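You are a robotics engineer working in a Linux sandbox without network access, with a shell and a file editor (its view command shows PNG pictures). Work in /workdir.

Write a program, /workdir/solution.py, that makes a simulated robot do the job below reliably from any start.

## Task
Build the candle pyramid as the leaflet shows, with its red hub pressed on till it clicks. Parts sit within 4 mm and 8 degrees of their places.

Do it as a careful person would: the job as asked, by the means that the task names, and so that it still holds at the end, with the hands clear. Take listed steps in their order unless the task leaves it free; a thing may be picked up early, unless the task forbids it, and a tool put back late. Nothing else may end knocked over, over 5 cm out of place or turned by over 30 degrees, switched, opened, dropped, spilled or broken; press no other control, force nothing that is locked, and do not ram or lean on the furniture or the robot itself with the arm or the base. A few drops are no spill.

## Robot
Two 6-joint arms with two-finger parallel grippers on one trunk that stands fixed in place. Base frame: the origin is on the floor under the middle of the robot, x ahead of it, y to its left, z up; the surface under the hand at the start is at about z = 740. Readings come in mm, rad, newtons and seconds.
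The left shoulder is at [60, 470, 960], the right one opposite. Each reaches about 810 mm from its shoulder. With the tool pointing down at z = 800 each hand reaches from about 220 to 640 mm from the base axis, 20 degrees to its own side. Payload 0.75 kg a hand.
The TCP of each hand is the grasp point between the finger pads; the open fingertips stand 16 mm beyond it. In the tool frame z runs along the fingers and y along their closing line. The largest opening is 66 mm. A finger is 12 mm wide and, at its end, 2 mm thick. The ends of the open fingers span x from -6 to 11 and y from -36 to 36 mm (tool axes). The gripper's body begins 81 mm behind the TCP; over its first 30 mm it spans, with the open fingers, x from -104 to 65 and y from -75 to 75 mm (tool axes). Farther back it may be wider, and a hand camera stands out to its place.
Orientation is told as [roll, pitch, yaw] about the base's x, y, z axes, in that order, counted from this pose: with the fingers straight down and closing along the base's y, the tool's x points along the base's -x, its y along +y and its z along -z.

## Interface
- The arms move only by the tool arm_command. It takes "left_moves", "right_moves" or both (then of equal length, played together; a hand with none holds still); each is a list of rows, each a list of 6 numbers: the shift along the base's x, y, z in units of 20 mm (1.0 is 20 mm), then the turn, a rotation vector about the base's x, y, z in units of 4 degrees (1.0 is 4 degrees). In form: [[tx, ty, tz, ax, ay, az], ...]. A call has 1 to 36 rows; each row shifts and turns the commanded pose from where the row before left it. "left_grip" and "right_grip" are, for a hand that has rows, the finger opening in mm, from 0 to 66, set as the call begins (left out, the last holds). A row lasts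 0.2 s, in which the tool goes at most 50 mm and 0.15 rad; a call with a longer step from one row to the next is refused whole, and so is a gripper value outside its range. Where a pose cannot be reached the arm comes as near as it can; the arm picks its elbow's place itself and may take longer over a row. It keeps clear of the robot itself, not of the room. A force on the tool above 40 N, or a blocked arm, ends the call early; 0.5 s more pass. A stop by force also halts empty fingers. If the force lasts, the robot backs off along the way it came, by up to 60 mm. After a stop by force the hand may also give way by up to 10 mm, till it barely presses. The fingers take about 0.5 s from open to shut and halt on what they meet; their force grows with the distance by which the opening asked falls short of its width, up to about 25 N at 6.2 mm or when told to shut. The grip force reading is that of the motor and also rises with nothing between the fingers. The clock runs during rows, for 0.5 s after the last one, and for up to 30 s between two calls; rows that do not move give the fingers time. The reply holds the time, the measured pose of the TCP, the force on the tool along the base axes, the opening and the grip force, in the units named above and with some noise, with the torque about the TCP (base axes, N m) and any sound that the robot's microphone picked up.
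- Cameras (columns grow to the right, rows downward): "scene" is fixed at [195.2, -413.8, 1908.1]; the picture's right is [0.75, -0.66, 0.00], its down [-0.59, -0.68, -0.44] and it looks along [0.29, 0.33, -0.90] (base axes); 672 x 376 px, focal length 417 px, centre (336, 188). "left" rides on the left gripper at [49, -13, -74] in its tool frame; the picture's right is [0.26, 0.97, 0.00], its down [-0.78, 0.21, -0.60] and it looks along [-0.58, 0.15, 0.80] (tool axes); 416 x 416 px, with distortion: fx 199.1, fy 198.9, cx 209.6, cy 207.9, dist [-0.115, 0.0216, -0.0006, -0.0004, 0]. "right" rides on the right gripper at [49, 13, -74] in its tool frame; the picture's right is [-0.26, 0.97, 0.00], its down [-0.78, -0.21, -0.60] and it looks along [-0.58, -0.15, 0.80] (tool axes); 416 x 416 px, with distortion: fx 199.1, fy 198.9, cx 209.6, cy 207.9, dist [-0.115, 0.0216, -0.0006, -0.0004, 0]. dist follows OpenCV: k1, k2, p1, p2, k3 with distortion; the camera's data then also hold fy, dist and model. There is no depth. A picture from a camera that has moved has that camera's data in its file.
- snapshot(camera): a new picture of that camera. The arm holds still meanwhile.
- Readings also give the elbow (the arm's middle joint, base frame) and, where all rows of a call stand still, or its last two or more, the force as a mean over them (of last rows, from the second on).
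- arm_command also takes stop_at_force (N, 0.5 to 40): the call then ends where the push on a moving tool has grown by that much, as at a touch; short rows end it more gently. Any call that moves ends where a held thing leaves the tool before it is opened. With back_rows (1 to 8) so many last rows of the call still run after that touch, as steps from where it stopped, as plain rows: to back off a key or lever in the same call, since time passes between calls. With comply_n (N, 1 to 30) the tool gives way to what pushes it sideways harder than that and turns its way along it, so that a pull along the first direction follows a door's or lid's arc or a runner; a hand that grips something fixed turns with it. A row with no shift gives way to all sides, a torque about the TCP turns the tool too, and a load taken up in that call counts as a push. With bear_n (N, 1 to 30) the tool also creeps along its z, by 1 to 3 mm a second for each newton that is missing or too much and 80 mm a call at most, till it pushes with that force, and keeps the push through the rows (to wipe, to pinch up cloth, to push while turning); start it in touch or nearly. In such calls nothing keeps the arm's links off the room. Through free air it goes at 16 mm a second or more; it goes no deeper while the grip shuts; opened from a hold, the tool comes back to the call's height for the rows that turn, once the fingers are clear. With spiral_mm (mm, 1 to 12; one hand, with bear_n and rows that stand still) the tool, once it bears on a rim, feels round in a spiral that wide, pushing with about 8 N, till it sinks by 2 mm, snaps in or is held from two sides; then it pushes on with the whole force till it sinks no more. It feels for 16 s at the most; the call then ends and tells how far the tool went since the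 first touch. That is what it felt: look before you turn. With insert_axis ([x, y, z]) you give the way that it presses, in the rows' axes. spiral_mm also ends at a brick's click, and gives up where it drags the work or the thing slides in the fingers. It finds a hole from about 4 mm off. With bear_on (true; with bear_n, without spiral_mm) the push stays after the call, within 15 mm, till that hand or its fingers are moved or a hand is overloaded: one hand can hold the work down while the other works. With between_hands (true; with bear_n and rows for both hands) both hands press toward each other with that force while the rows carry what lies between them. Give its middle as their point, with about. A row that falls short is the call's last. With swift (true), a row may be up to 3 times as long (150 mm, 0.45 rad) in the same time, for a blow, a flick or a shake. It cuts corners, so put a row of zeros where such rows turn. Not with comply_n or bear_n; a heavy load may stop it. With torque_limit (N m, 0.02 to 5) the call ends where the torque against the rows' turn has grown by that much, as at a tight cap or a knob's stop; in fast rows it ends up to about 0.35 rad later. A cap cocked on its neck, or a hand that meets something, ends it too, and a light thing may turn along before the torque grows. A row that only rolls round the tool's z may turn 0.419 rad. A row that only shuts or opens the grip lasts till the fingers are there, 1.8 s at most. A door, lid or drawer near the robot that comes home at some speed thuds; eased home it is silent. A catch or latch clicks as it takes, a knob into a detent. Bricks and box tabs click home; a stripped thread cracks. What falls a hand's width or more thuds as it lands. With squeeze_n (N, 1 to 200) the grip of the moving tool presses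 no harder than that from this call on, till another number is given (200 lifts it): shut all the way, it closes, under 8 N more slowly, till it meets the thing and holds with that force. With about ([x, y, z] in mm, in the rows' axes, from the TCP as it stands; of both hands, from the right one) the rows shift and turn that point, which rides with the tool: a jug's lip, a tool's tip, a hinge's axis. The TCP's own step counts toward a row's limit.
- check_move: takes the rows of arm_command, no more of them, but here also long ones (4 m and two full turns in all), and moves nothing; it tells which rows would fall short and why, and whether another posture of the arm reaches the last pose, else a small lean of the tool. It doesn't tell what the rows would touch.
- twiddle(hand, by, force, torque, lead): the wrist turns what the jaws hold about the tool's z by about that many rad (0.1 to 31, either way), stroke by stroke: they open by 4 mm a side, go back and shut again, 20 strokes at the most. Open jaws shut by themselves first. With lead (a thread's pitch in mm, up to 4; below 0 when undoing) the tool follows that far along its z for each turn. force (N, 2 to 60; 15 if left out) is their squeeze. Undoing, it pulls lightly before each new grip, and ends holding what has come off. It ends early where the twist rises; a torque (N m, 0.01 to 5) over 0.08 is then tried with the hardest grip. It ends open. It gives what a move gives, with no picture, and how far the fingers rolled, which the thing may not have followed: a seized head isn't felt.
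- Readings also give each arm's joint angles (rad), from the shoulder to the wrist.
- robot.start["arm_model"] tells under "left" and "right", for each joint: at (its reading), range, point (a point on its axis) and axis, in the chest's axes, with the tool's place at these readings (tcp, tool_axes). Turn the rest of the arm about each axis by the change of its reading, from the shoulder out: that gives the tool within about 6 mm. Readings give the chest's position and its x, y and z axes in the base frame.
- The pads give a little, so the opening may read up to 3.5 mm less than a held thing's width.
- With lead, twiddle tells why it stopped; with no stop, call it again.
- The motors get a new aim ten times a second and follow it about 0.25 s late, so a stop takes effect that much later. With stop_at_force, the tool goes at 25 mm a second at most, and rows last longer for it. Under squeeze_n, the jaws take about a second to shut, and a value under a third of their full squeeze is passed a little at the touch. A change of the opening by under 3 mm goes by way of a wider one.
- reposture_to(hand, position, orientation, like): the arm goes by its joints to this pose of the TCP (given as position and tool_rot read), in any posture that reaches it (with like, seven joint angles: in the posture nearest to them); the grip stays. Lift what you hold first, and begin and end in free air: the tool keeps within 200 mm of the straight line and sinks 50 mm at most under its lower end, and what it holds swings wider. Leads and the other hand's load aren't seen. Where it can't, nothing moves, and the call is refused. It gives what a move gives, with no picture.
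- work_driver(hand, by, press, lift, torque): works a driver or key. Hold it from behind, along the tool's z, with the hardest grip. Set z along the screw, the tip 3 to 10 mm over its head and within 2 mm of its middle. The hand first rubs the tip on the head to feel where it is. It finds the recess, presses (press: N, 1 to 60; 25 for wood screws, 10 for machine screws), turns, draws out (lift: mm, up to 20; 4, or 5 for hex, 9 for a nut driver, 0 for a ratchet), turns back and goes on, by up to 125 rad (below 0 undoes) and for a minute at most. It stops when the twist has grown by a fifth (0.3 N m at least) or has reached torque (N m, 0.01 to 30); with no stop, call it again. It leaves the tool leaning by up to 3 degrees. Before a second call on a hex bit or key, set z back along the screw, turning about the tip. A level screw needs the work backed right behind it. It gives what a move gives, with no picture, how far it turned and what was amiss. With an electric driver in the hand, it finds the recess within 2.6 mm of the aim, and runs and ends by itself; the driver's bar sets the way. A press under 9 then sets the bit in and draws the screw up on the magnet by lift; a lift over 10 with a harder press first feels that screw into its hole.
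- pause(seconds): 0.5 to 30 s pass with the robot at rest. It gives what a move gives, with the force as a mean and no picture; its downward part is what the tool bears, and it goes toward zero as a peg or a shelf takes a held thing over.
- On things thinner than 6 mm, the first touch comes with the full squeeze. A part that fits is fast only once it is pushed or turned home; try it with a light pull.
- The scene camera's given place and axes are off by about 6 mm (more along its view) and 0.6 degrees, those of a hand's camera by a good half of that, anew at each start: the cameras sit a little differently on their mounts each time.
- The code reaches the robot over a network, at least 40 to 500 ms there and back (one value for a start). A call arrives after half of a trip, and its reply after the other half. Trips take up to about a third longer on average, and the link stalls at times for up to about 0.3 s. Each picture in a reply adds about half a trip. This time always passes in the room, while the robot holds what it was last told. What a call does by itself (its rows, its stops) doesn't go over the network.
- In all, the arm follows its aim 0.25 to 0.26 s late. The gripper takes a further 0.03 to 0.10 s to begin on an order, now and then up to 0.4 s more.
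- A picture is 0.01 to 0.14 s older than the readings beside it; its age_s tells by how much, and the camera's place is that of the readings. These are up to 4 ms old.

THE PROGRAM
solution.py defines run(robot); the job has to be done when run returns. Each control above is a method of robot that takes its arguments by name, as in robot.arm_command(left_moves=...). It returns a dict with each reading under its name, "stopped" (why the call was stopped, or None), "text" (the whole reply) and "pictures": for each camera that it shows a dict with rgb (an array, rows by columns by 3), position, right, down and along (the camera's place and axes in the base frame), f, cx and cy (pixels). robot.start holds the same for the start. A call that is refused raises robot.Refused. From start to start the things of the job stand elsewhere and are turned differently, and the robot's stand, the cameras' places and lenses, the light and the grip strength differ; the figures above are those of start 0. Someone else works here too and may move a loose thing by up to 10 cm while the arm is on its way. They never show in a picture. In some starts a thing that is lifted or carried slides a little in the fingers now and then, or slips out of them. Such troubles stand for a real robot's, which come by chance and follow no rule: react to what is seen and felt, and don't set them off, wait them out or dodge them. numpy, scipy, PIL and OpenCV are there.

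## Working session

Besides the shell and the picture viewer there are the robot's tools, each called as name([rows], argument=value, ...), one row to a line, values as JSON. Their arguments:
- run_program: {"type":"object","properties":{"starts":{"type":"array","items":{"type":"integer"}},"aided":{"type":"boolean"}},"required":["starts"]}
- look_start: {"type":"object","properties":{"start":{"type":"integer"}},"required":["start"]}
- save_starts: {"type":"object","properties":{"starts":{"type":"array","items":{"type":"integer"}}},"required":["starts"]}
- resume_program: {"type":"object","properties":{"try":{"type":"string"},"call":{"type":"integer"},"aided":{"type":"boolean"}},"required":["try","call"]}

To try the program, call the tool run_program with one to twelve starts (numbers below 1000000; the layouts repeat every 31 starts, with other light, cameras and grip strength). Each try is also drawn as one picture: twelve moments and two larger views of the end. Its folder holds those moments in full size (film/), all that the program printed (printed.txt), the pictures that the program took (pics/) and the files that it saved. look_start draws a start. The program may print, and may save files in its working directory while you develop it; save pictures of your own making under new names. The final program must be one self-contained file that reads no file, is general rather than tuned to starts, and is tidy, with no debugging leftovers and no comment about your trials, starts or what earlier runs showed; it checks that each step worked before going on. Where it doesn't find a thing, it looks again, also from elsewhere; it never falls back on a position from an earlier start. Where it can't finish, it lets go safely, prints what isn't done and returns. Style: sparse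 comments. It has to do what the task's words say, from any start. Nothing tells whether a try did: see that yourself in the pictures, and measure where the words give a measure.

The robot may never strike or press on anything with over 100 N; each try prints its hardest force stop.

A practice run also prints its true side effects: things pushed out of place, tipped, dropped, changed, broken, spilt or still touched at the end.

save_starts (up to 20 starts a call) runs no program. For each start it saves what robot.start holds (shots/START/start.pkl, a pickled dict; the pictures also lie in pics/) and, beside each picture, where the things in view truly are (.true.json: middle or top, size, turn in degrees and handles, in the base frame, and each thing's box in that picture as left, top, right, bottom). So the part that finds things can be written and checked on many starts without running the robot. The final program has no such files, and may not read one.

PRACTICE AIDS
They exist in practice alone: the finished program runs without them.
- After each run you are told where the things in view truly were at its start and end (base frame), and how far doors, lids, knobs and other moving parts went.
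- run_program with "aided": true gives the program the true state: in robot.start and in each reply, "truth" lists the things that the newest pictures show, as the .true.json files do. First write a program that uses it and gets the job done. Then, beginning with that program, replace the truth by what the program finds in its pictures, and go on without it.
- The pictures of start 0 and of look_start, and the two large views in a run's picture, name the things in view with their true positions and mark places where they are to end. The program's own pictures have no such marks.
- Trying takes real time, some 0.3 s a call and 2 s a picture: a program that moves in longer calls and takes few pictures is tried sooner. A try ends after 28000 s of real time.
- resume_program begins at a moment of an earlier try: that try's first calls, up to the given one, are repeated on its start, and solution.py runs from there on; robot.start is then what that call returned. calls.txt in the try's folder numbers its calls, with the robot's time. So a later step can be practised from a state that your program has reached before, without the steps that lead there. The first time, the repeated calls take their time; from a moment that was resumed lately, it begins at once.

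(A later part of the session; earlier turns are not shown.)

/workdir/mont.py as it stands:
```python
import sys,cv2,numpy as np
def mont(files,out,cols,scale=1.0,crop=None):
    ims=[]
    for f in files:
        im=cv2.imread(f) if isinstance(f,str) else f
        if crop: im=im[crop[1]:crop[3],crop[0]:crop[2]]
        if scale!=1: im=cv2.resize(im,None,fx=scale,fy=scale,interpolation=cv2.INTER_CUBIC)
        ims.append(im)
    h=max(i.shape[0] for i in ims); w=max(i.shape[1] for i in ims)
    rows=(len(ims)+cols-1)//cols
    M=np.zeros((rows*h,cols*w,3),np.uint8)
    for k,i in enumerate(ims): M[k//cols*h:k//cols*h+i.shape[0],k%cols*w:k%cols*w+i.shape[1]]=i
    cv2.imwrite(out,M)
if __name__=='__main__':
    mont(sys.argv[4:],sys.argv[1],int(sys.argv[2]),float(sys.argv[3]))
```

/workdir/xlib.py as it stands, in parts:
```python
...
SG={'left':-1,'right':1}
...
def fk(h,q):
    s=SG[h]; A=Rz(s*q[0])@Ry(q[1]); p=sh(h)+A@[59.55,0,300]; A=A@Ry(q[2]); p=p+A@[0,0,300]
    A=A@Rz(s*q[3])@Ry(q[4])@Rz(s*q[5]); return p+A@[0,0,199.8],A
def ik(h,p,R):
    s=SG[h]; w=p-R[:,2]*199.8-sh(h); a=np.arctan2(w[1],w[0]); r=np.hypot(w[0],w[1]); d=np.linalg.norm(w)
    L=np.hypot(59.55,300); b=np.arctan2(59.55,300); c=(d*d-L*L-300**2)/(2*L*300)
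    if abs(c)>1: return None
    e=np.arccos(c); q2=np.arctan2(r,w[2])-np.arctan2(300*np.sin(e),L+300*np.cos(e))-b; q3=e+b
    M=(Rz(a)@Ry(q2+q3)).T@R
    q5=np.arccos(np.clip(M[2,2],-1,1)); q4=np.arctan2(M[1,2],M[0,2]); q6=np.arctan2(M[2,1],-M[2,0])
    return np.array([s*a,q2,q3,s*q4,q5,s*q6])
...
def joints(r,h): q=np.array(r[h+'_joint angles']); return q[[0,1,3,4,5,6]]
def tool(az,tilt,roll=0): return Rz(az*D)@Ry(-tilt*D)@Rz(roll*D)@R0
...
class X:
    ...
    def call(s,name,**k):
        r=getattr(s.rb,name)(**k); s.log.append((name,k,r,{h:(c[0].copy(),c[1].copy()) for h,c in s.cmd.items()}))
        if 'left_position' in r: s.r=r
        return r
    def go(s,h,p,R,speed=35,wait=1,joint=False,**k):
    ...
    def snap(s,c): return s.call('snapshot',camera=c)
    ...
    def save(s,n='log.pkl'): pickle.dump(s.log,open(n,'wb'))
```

run_program(starts=[0], aided=true)

```text
start 0: the program ran to its end; ended at 72 s after 41 calls; force stops 0; side effects: py candle2 on the floor; picture: runs/005_start0/film.png
truly, at the start (base frame, mm): pyramid base middle [484.0, 4.0, 760.0], turned -85.0 degrees; turntable middle [579.0, -512.0, 835.0], turned 41.0 degrees; little fir tree middle [380.0, 163.0, 772.0], turned -178.0 degrees; pyramid candle middle [323.0, 427.0, 782.0], turned -94.0 degrees; little fir tree middle [345.0, 297.0, 772.0], turned -118.0 degrees; pyramid candle middle [320.0, 382.0, 782.0], turned -94.0 degrees; little fir tree middle [291.0, 75.0, 772.0], turned 111.0 degrees; pyramid candle middle [316.0, 337.0, 782.0], turned -94.0 degrees; turned pillar middle [504.0, -216.0, 841.0], turned -76.0 degrees; turned pillar middle [514.0, -260.0, 841.0], turned -76.0 degrees; turned pillar middle [525.0, -303.0, 841.0], turned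 -76.0 degrees; three-armed yoke middle [366.0, -220.0, 745.0], turned -88.0 degrees; pyramid vane middle [579.0, 436.0, 747.0], turned -12.0 degrees; pyramid vane middle [508.0, 365.0, 765.0], turned 0.0 degrees; pyramid vane middle [404.0, 346.0, 747.0], turned 79.0 degrees; pyramid vane middle [508.0, 265.0, 765.0], turned 0.0 degrees
truly, at the end (base frame, mm): pyramid base middle [484.0, 4.0, 760.0], turned -85.0 degrees; turntable middle [579.0, -512.0, 835.0], turned 41.0 degrees; little fir tree middle [380.0, 163.0, 772.0], turned -178.0 degrees; pyramid candle middle [323.0, 427.0, 782.0], turned -94.0 degrees; little fir tree middle [345.0, 297.0, 772.0], turned -118.0 degrees; pyramid candle middle [320.0, 382.0, 782.0], turned -94.0 degrees; little fir tree middle [291.0, 75.0, 772.0], turned 111.0 degrees; pyramid candle middle [241.0, 206.0, 7.0], turned 48.0 degrees; turned pillar middle [504.0, -216.0, 841.0], turned -76.0 degrees; turned pillar middle [514.0, -260.0, 841.0], turned -76.0 degrees; turned pillar middle [525.0, -303.0, 841.0], turned -76.0 degrees; three-armed yoke middle [366.0, -220.0, 745.0], turned -88.0 degrees; pyramid vane middle [579.0, 436.0, 747.0], turned -12.0 degrees; pyramid vane middle [508.0, 365.0, 765.0], turned 0.0 degrees; pyramid vane middle [404.0, 346.0, 747.0], turned 79.0 degrees; pyramid vane middle [508.0, 265.0, 765.0], turned 0.0 degrees
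GO left [ 330.  330. 1030.] t 2.0 err [ 1.5 -3.2  1.4] [-0.4  0.1 -0.1] F [6.0, -5.5, 1.6] None []
GO right [397. -55. 894.] t 5.4 err [-3.6 -2.2  1.7] [ 0.   1.2 -0.3] F [-7.8, -9.7, -0.7] None []
GO right [432. -31. 838.] t 7.3 err [-4.  -1.7  0.8] [ 0.1  1.1 -0.2] F [-11.4, -13.5, -0.3] None []
GO right [416. -48. 812.] t 10.5 err [-4.  -3.4 -9.4] [-0.7  1.8  0.5] F [7.1, 8.9, -3.4] None []
no (484, 4, 760)
GO right [ 330. -200.  930.] t 13.4 err [-1.2  2.   0. ] [0.5 1.1 0.5] F [6.4, 6.5, -1.3] None []
GO right [ 347. -217.  833.] t 16.0 err [-3.5 -2.3  5. ] [ 0.7  0.4 -0.4] F [-6.3, -5.5, 1.5] None []
GO right [ 325. -239.  799.] t 19.4 err [-2.9 -0.1  2.6] [0.4 1.2 0. ] F [6.0, 6.0, -4.0] None []
GO right [ 334. -332.  804.] t 22.1 err [-3.6 -0.1  6.8] [ 0.9  0.5 -0.1] F [-6.2, -2.5, 2.1] None []
GO right [ 312. -343.  777.] t 26.2 err [-1.6  1.1  6.1] [0.9 0.6 0.3] F [3.8, 4.2, -5.3] None []
GO right [ 399. -290.  914.] t 28.8 err [-2.9 -2.8 -2.4] [0.4 1.5 0.5] F [1.0, -0.4, -4.5] None []
GO right [ 442. -280.  929.] t 30.5 err [-4.3  1.   3.8] [0.8 0.7 0.9] F [-5.5, -1.0, 1.2] None []
GO right [ 451. -491.  894.] t 33.6 err [1.5 2.4 8.3] [ 1.1 -0.6  0.7] F [1.9, 1.8, 2.4] None []
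GO right [ 481. -512.  829.] t 35.5 err [-5.7  4.7  5.1] [1.  0.1 0.4] F [-7.8, 0.2, 1.6] None []
GO right [ 531. -473.  940.] t 37.9 err [-4.2 -0.6 -7. ] [1.  1.7 0.3] F [3.5, -0.4, -2.8] None []
GO left [492. 354. 853.] t 41.6 err [-3.2 -1.8  0.2] [-0.2  0.1  0.3] F [-10.0, 2.0, 1.1] None []
GO left [387. 342. 805.] t 44.5 err [-1.6  2.3 -3.2] [-0.1  0.8  0.9] F [8.4, -2.3, -2.9] None []
GO left [390. 297. 809.] t 49.6 err [-1.2  3.1 -2.1] [1.4 0.3 0.1] F [7.5, -3.7, -2.7] None []
GO left [499. 215. 827.] t 52.6 err [-3.1  5.5 -1. ] [ 1.4  0.3 -0.2] F [-9.3, 6.1, 1.3] None []
GO left [517. 315. 827.] t 62.7 err [-3.9 -1.8 -9.6] [-0.1  2.9 -0.3] F [10.5, -4.6, -3.8] None []
GO left [336. 192. 802.] t 68.3 err [ 1.1  3.4 -2.2] [ 0.   0.9 -0.7] F [5.5, -3.6, -3.6] None []
GO left [260. 389. 834.] t 71.4 err [-1.  -1.4  5.1] [-0.7 -0.2 -0.5] F [4.5, -2.2, -2.9] None ['heard: thud']
```

View /workdir/v/a.png

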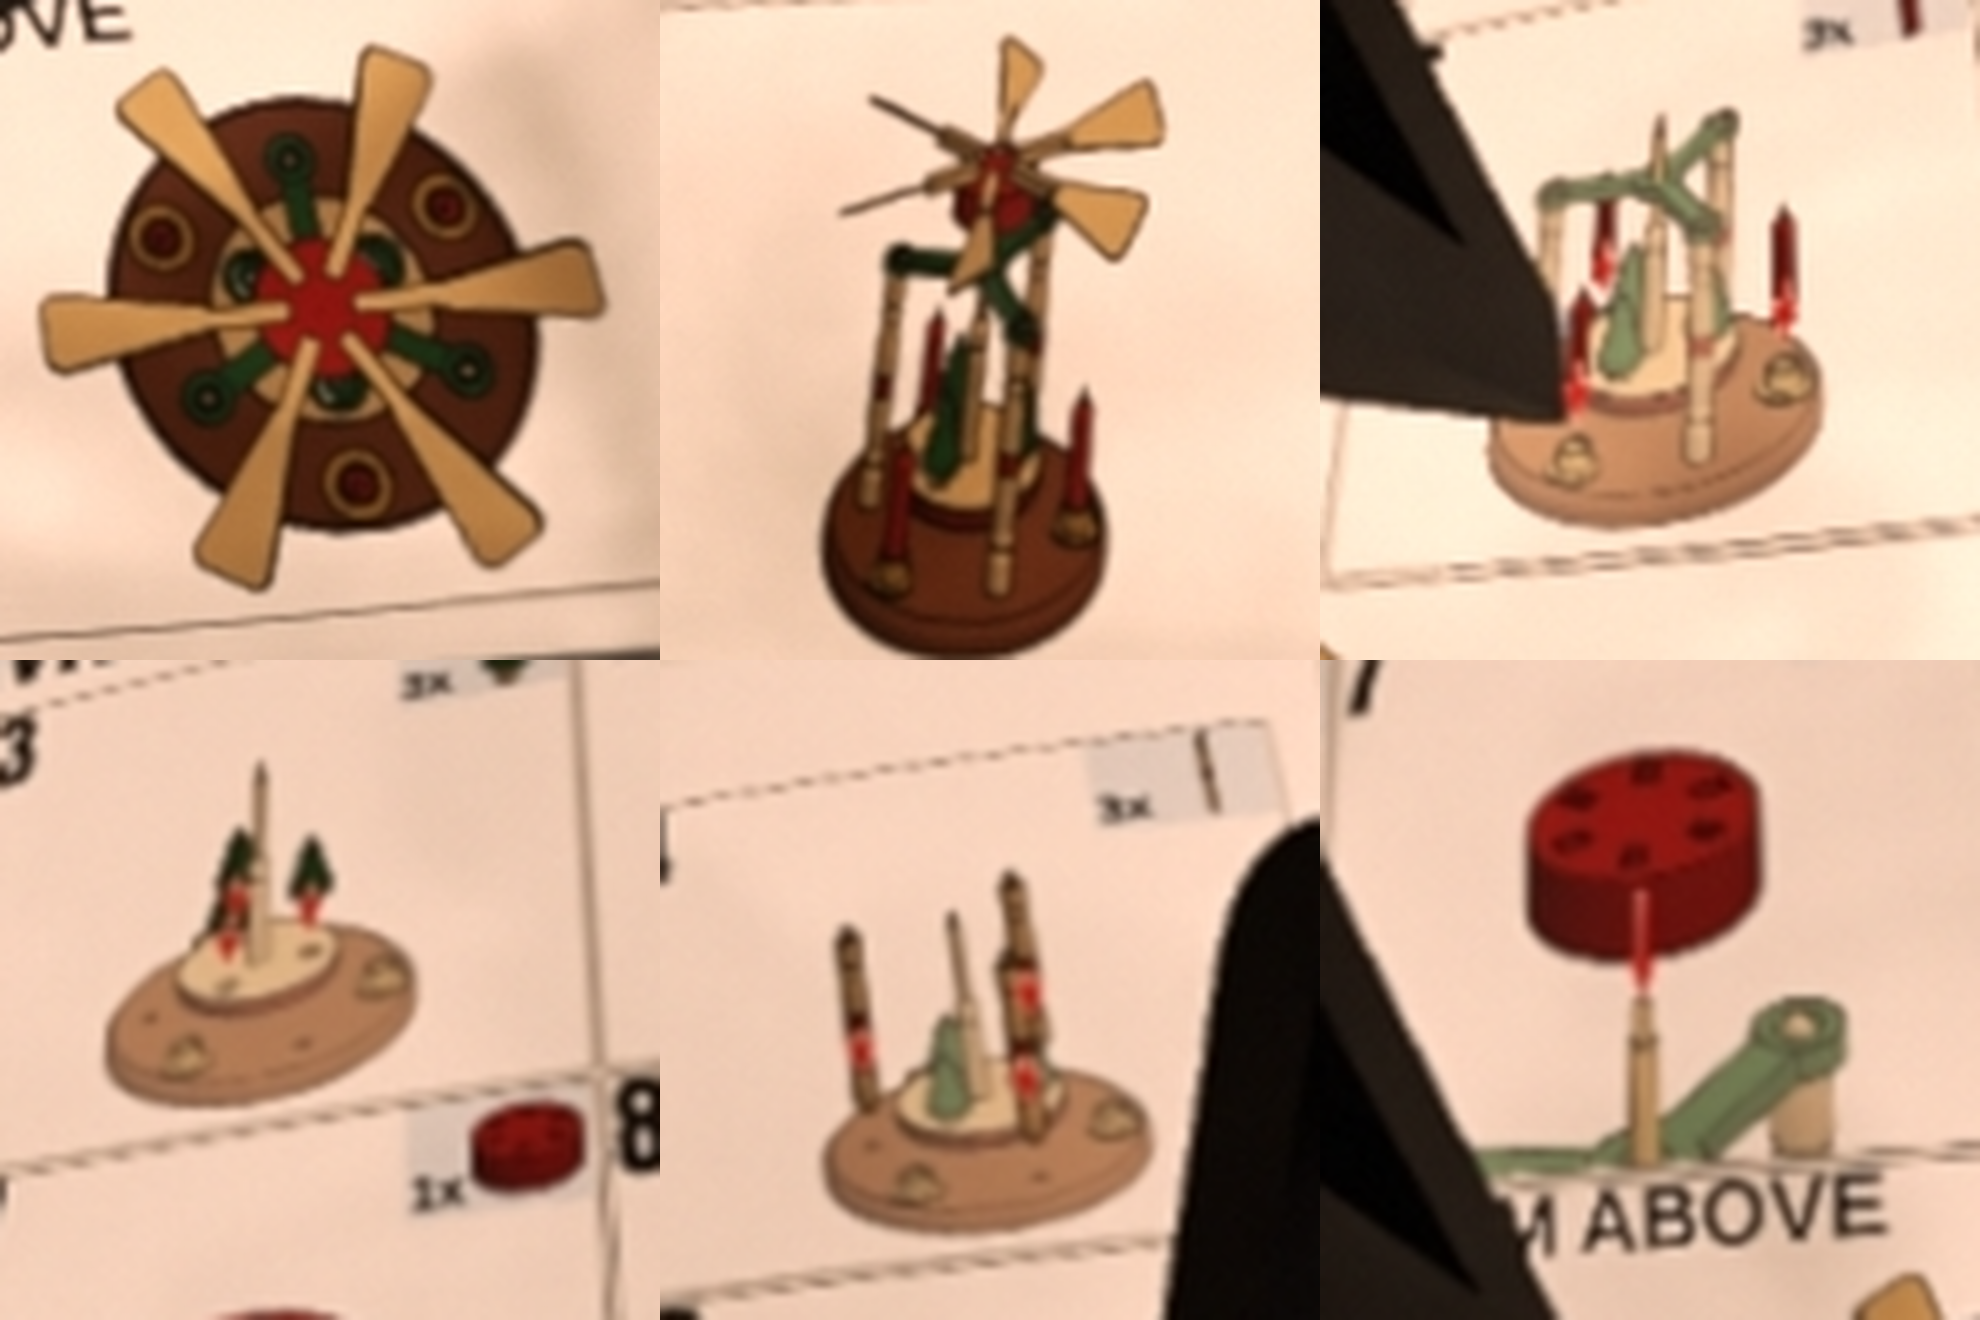

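```bash
cd /workdir; python3 -c "
from mont import *
import glob
f=sorted(glob.glob('runs/005_start0/pics/*.png'))[3:]
print(f)
I=[cv2.rotate(cv2.imread(a),cv2.ROTATE_180) for a in f]
mont(I[:6],'v/a.png',3,1.6);mont(I[6:12],'v/b.png',3,1.6);mont(I[12:],'v/c.png',4,1.2)"
```

```text
['runs/005_start0/pics/004_right.png', 'runs/005_start0/pics/006_right.png', 'runs/005_start0/pics/009_right.png', 'runs/005_start0/pics/013_right.png', 'runs/005_start0/pics/015_right.png', 'runs/005_start0/pics/018_right.png', 'runs/005_start0/pics/020_right.png', 'runs/005_start0/pics/023_right.png', 'runs/005_start0/pics/025_right.png', 'runs/005_start0/pics/027_right.png', 'runs/005_start0/pics/030_right.png', 'runs/005_start0/pics/032_right.png', 'runs/005_start0/pics/035_left.png', 'runs/005_start0/pics/037_left.png', 'runs/005_start0/pics/040_left.png', 'runs/005_start0/pics/042_left.png', 'runs/005_start0/pics/046_left.png', 'runs/005_start0/pics/049_left.png', 'runs/005_start0/pics/051_left.png']
```

View /workdir/v/a.png

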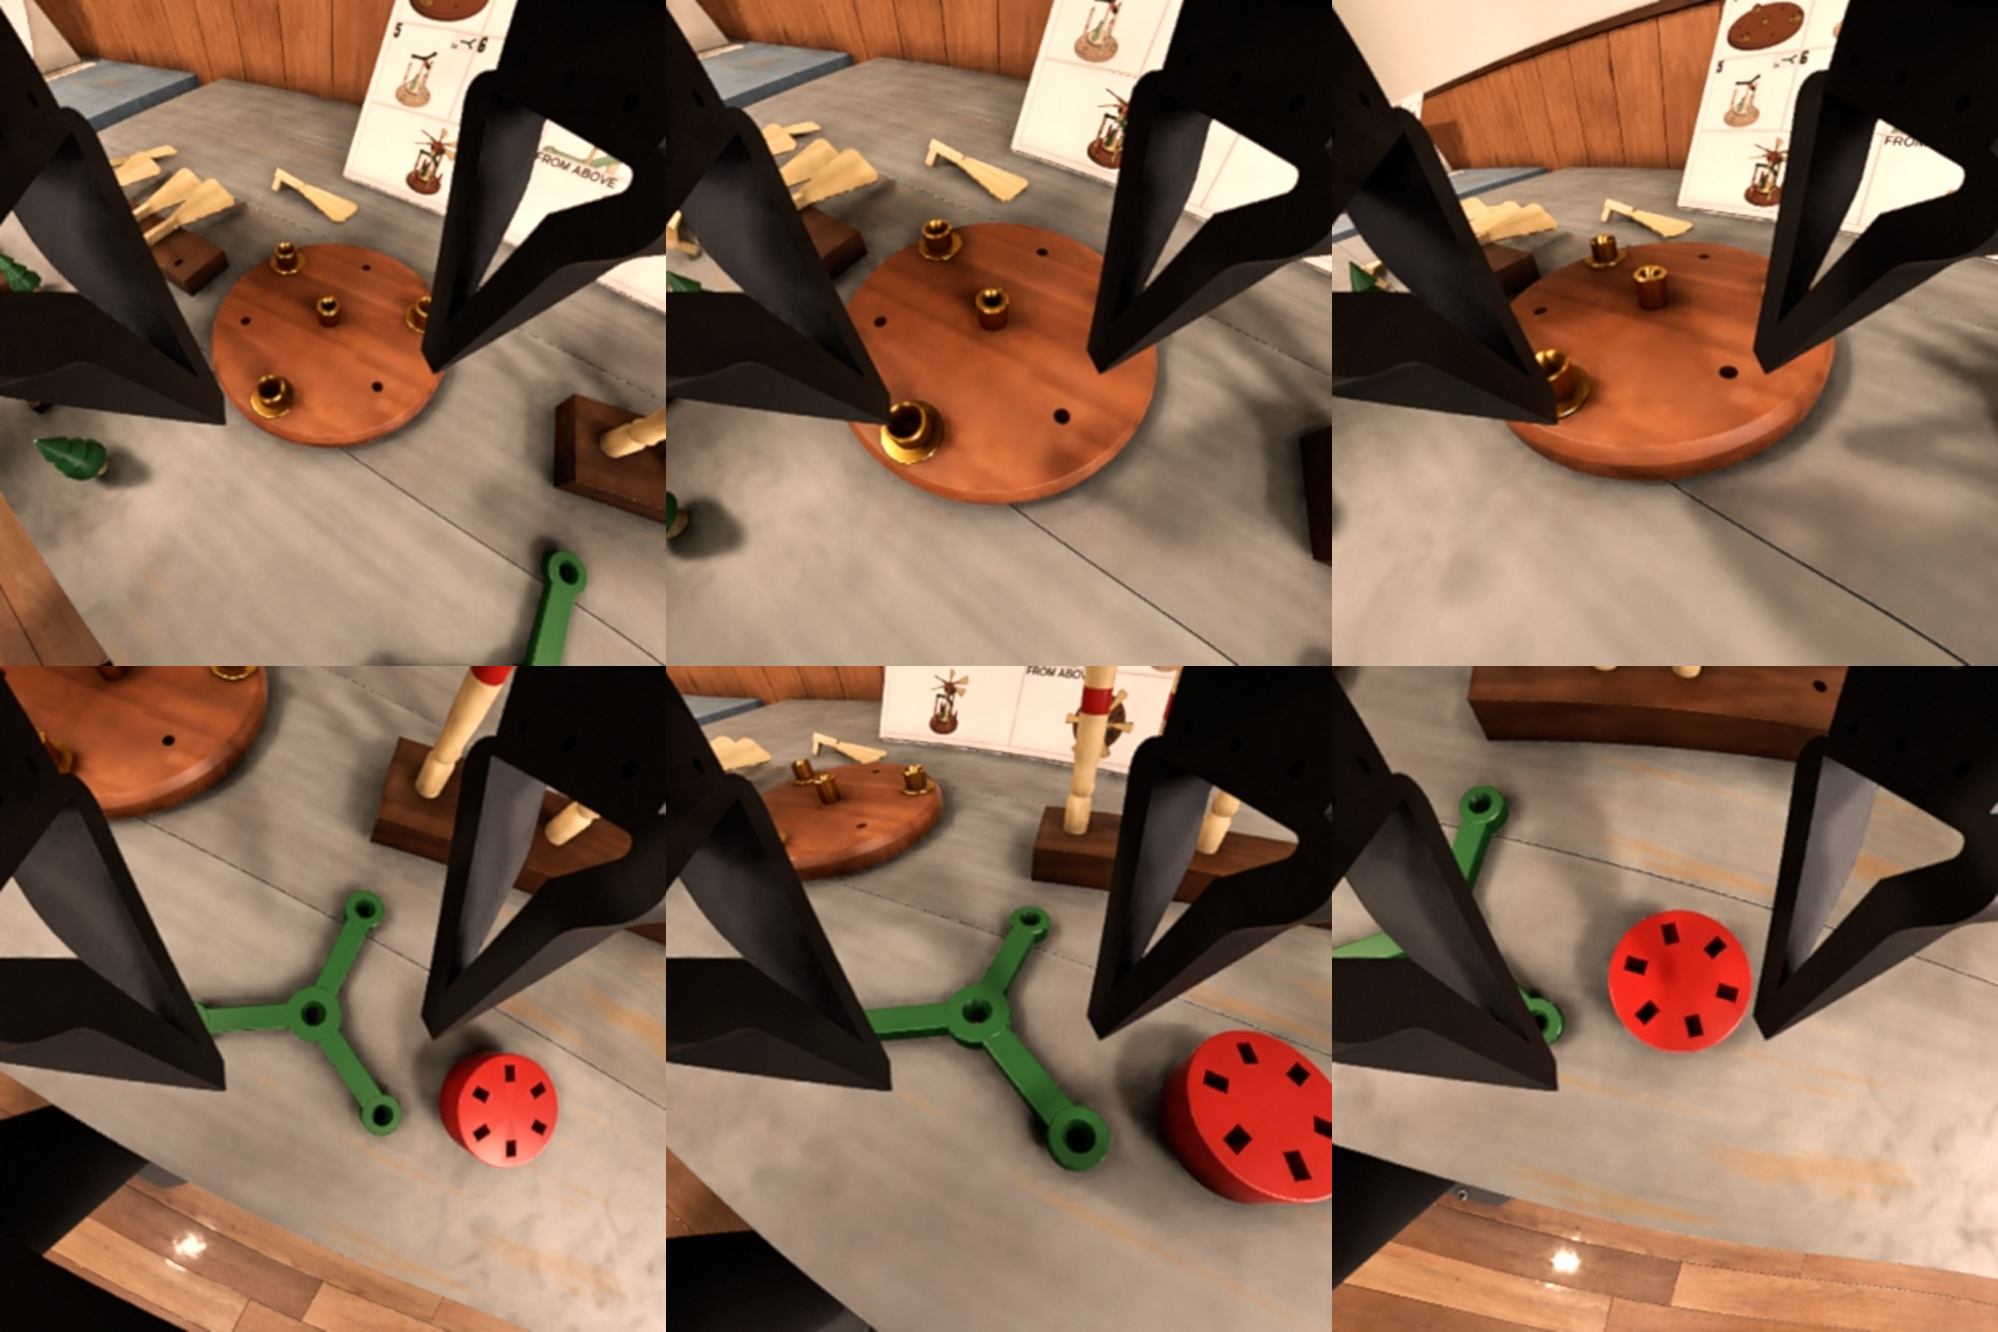

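View /workdir/v/b.png

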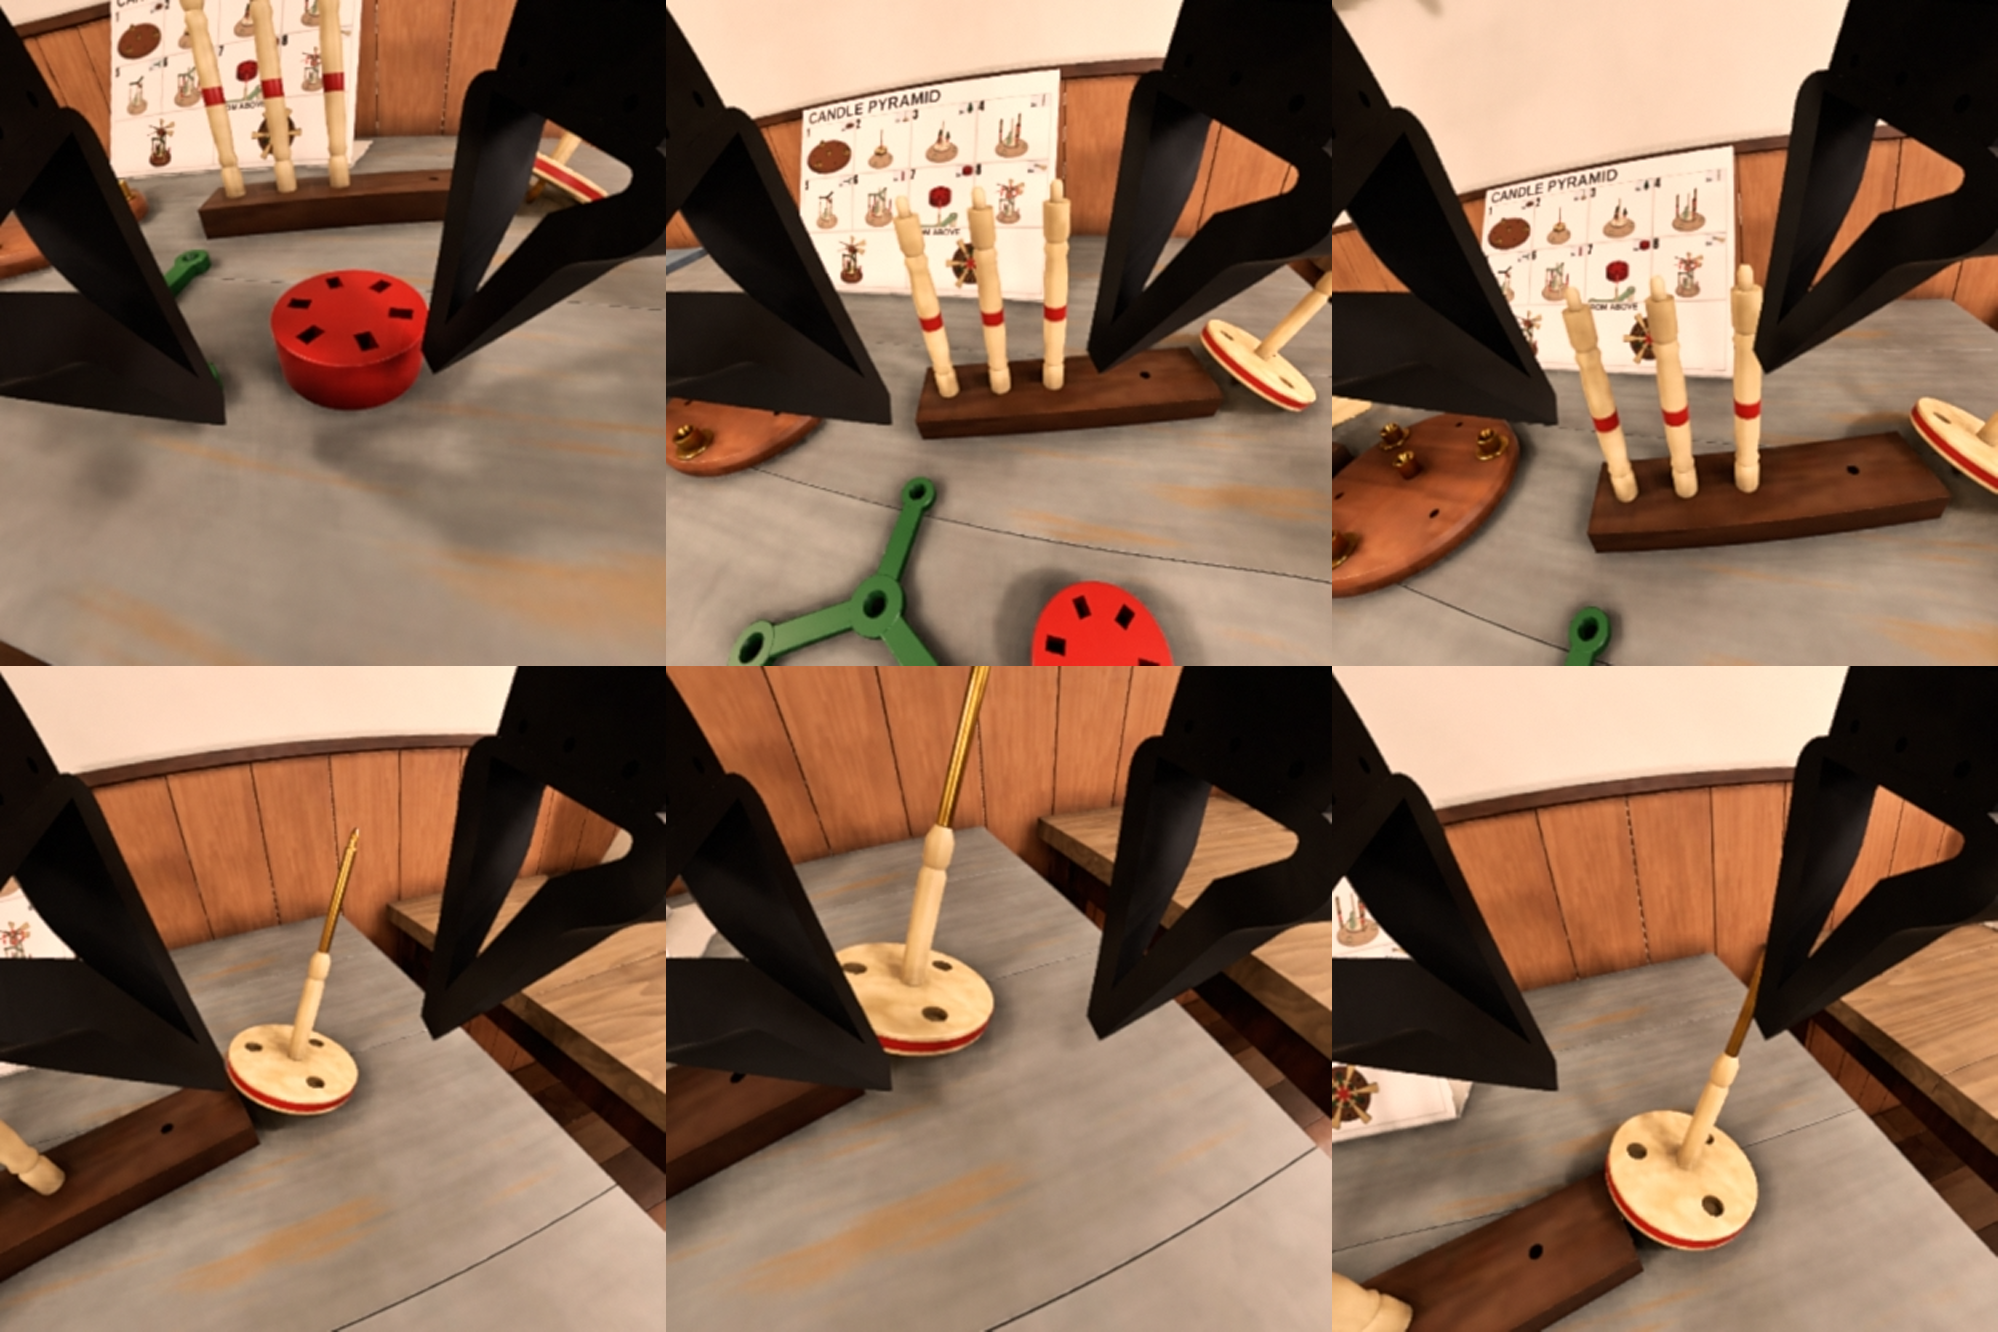

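View /workdir/v/c.png

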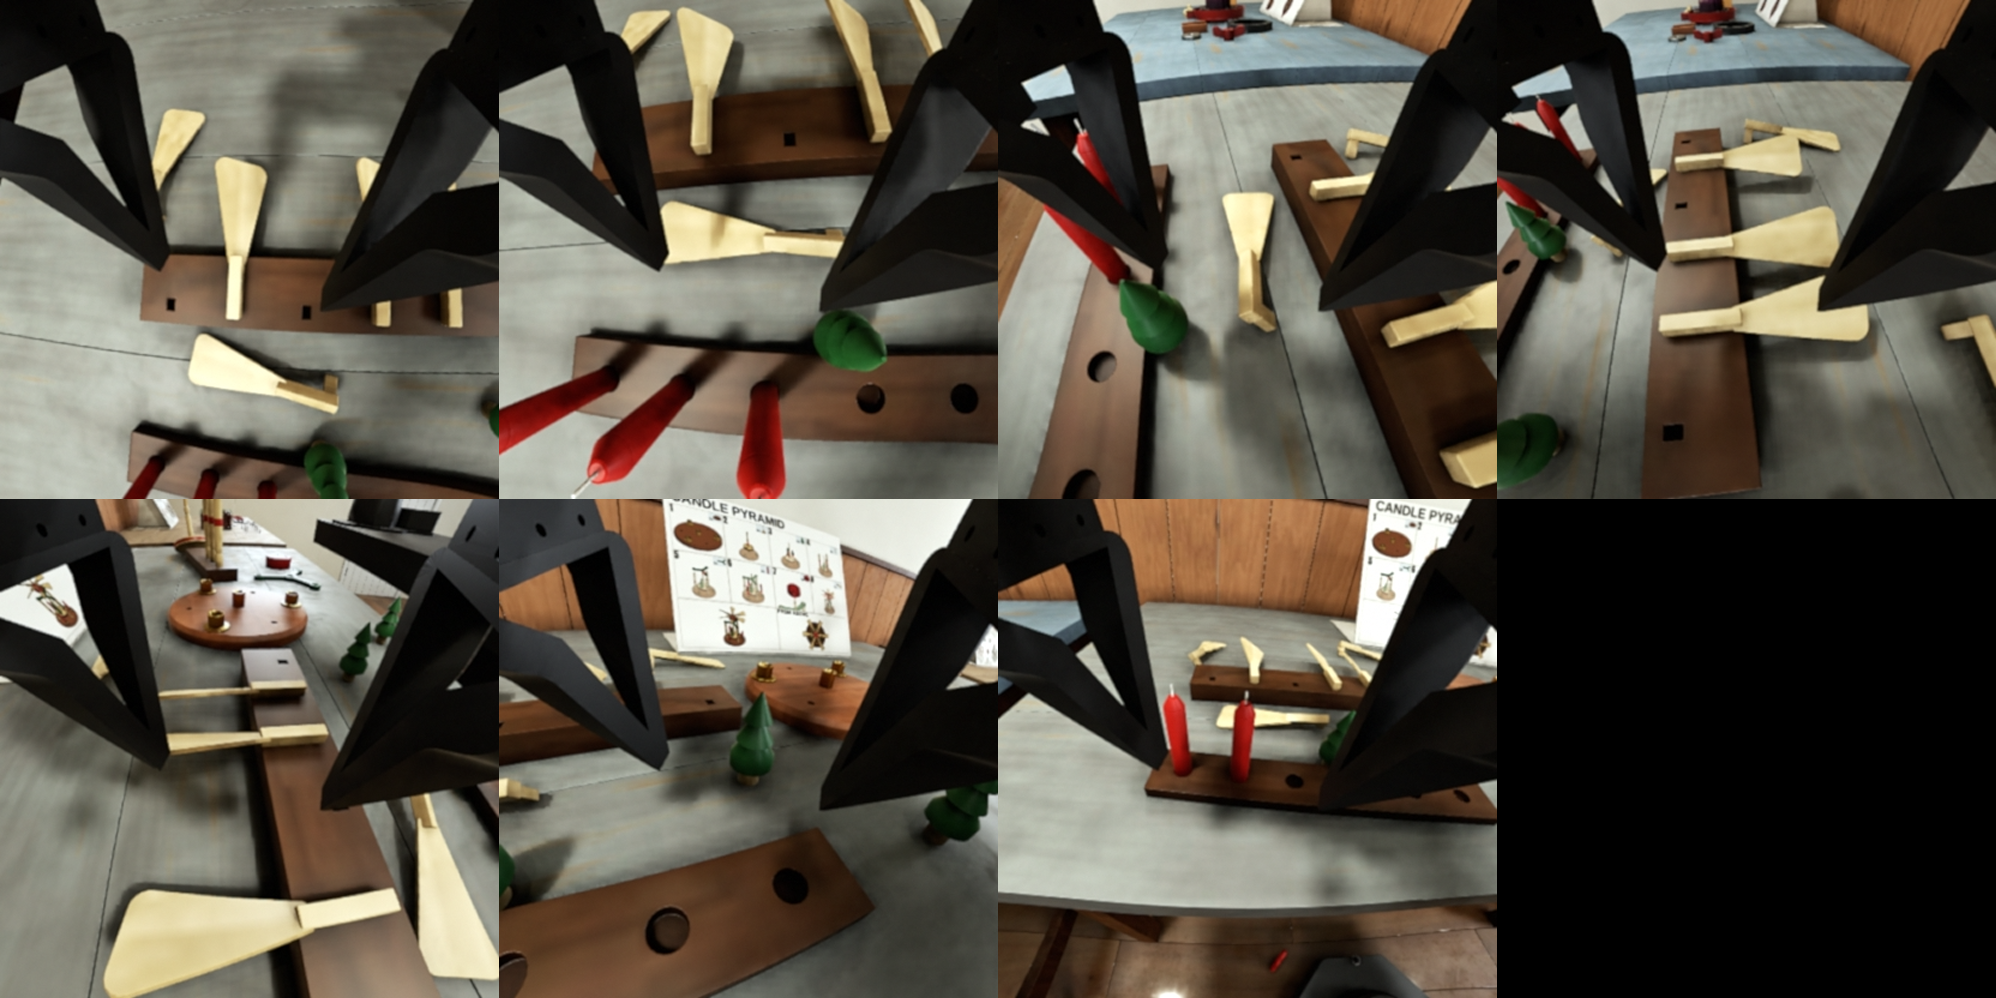

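```bash
cd /workdir; cat > an1.py <<'E'
from xlib import *
np.set_printoptions(precision=1,suppress=True,linewidth=200)
for f in ['runs/004_start0/log.pkl','runs/005_start0/log.pkl']:
    L=pickle.load(open(f,'rb'))
    prev={h:joints(L[0][2],h) for h in SG}
    for e in L[1:]:
        if e[0]!='arm_command': continue
        h='left' if 'left_moves' in e[1] else 'right'
        qc=ik(h,*e[3][h]); q=joints(e[2],h)
        print(h[0],len(e[1][h+'_moves']),'move',np.round((qc-prev[h])/D),'err mrad',(q-qc)*1000,'q',np.round(q/D)); prev[h]=qc
print(L[3][2]['truth'][:2] if isinstance(L[3][2]['truth'],list) else L[3][2]['truth'])
E
python3 an1.py
cat > solution.py <<'E'
import sys; sys.path.insert(0,'/workdir')
from xlib import *
def run(robot):
    t0=time.time(); print('start',time.strftime('%X'))
    x=X(robot); h='right'
    import io,contextlib
    with contextlib.redirect_stdout(io.StringIO()):
        p=np.array([430,-150,1000.]);R=tool(40,25)
        x.go(h,p,R,joint=True)
        q=ik(h,p,R)
        for j in range(6):
            for d in [4,8,12,16,20,24,28,24,20,16,12,8,4,0,-4,-8,0]:
                dq=np.zeros(6);dq[j]=d*(1e-3 if j<3 else 2e-3)
                x.go(h,*fk(h,q+dq),wait=0)
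            if j==0: t1=time.time(); s1=x.r['time']
        t2=time.time()
        for i in range(3): x.snap('right')
        t3=time.time()
        x.snap('scene')
        t4=time.time()
        x.call('pause',seconds=10)
    print(t1-t0,s1,t2-t0,x.r['time'],(t3-t2)/3,t4-t3,time.time()-t4)
    print('end',time.strftime('%X'))
    x.save()
E
```

```text
r 9 move [-15. -20.  22.  -7. -21. -33.] err mrad [ -3.7  17.2 -14.5  19.6   8.4 -12.4] q [39.  8. 89. -6. 65. 20.]
r 12 move [  2.  36. -32. -12. -15.  14.] err mrad [-10.6  -6.7  16.7  25.1  -3.  -31. ] q [ 40.  42.  58. -18.  49.  33.]
r 9 move [-14.  15. -27.  12.   9. -21.] err mrad [ -5.  -14.5  41.8  17.8 -16.6  -9.3] q [26. 57. 32. -7. 57. 13.]
r 9 move [ 10.   4.   7. -27. -26.  29.] err mrad [ -3.5  -4.7  15.2  33.  -11.1 -34. ] q [ 36.  62.  38. -32.  32.  41.]
r 8 move [ -9. -10.  12.  24.  13. -26.] err mrad [ -4.7  23.5  10.5  27.   -9.3 -23. ] q [27. 53. 50. -8. 45. 16.]
r 8 move [ 10.  13. -17. -13.  -2.  16.] err mrad [ -4.3 -21.5  51.7  19.4 -19.9 -24.7] q [ 37.  63.  35. -22.  42.  32.]
r 5 move [ 2. -6. 13.  4.  2.  1.] err mrad [ -3.1   7.6  38.4  13.2 -23.8 -16.9] q [ 39.  59.  47. -18.  44.  33.]
l 7 move [ -4. -18.  16.   0.   0. -24.] err mrad [  3.6   9.3 -12.4   7.    5.5  -0.3] q [ 28. -10. 106.   0.  83.   7.]
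r 14 move [ -3.  13.  -8.  -0.  -7. -51.] err mrad [-2.7 -8.4  7.6 17.  12.2 -3.6] q [51. 40. 61.  1. 80.  3.]
r 6 move [ -1.  14. -16.   0.   2.  -1.] err mrad [ -2.  -10.3  18.1  17.    4.6  -3. ] q [50. 54. 46.  1. 81.  1.]
r 12 move [  0. -17.  40.  -1. -43.   1.] err mrad [ -6.1  16.4  -1.3  32.   14.2 -35.4] q [50. 39. 85.  1. 38.  1.]
r 11 move [ -5. -29.  19.   1.  29.   2.] err mrad [ -5.4   5.1  -7.3  23.    8.6 -22.3] q [ 45.   9. 104.   1.  67.   4.]
r 10 move [ -4.  28. -19.   1.  21.  -4.] err mrad [ -5.1 -21.2  21.9  13.5   0.3  -7.7] q [41. 36. 86.  2. 88.  1.]
r 13 move [  0. -18.  35.  -1. -47.   0.] err mrad [ -6.3  -5.8  -2.1  28.   20.3 -29.3] q [ 41.  19. 120.   2.  42.   0.]
r 10 move [-15.  10. -13.   1.  33.  -1.] err mrad [ -5.1 -23.9  12.7  15.8  11.1 -17.2] q [ 26.  28. 108.   1.  75.  -0.]
r 17 move [  0. -19.  40.  -3. -65.   4.] err mrad [  -9.6  -27.1    0.5  135.    32.5 -145.7] q [ 26.   8. 147.   5.  10.  -4.]
r 9 move [  2. -10. -25.   1.  30.   1.] err mrad [-16.4   2.2   1.   44.5  18.2 -51.5] q [ 28.   0. 122.   0.  39.   2.]
r 5 move [ -2.   2.  -2.  -0. -10.  -1.] err mrad [ -7.5 -14.7   2.9  56.8  16.1 -59. ] q [ 27.   1. 119.   1.  30.   1.]
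r 12 move [-29.   2.   2.  -0.   6.   2.] err mrad [ -7.  -16.9  -8.9  46.9  16.2 -48.3] q [ -3.   3. 121.   0.  36.   3.]
r 6 move [ -3.  17. -11.   2.   5.  -3.] err mrad [  1.2 -24.2  18.3  28.8   9.6 -26.1] q [ -6.  19. 111.   1.  40.   1.]
r 8 move [  6. -10.  -6.  -1.   1.   0.] err mrad [ -9.9  10.1   3.   33.4  18.2 -33.6] q [ -1.  11. 104.   1.  42.   1.]
l 15 move [-13.  58. -47.   1.  19.  -6.] err mrad [  2.2 -10.7  18.4   7.9  -5.7   5.1] q [ 15.  47.  61.   1. 102.   2.]
l 11 move [  6. -16.  39.  -0. -28.  -0.] err mrad [-9.8  9.7 -0.2  9.4  2.6 -1.1] q [21. 32. 99.  1. 74.  1.]
l 22 move [  7. -12.  15.  -1. -29.  87.] err mrad [  3.8   7.3  -1.4 -26.   10.5  23.5] q [ 28.  21. 114.  -1.  46.  89.]
l 11 move [  3.  19. -39.   0.  20.   8.] err mrad [  2.   -5.   14.7 -19.    6.6   5.3] q [30. 39. 77. -1. 65. 96.]
l 36 move [ -12.   -4.    8.    0.   -4. -192.] err mrad [ 26.8  39.7 -35.4  23.   38.1 463.7] q [ 20.  37.  82.   1.  63. -69.]
l 8 move [0. 0. 0. 0. 0. 0.] err mrad [ -0.2  35.7 -28.4  17.   40.1 -14.3] q [ 19.  37.  83.   1.  63. -97.]
l 24 move [ 27. -18.  42.  -2. -44.  99.] err mrad [-19.    6.6  -1.5  72.5  10.1 -93.6] q [ 44.  17. 126.   2.  17.  -2.]
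l 12 move [-23. -29.  28.   1.  12.   2.] err mrad [ -2.6 -26.1  -1.4  25.1  20.9 -32.3] q [ 23. -14. 154.   0.  30.   3.]
[{'name': 'pyramid base', 'centre': [484.0, 4.0, 760.0], 'size': [200.0, 200.0, 40.0], 'yaw': -85.0, 'tilt': 0, 'foot_top_z': [740.0, 780.0]}, {'name': 'turntable', 'centre': [579.0, -512.0, 835.0], 'size': [104.0, 104.0, 208.0], 'yaw': 41.0, 'tilt': 25, 'foot_top_z': [711.0, 959.0]}]
```

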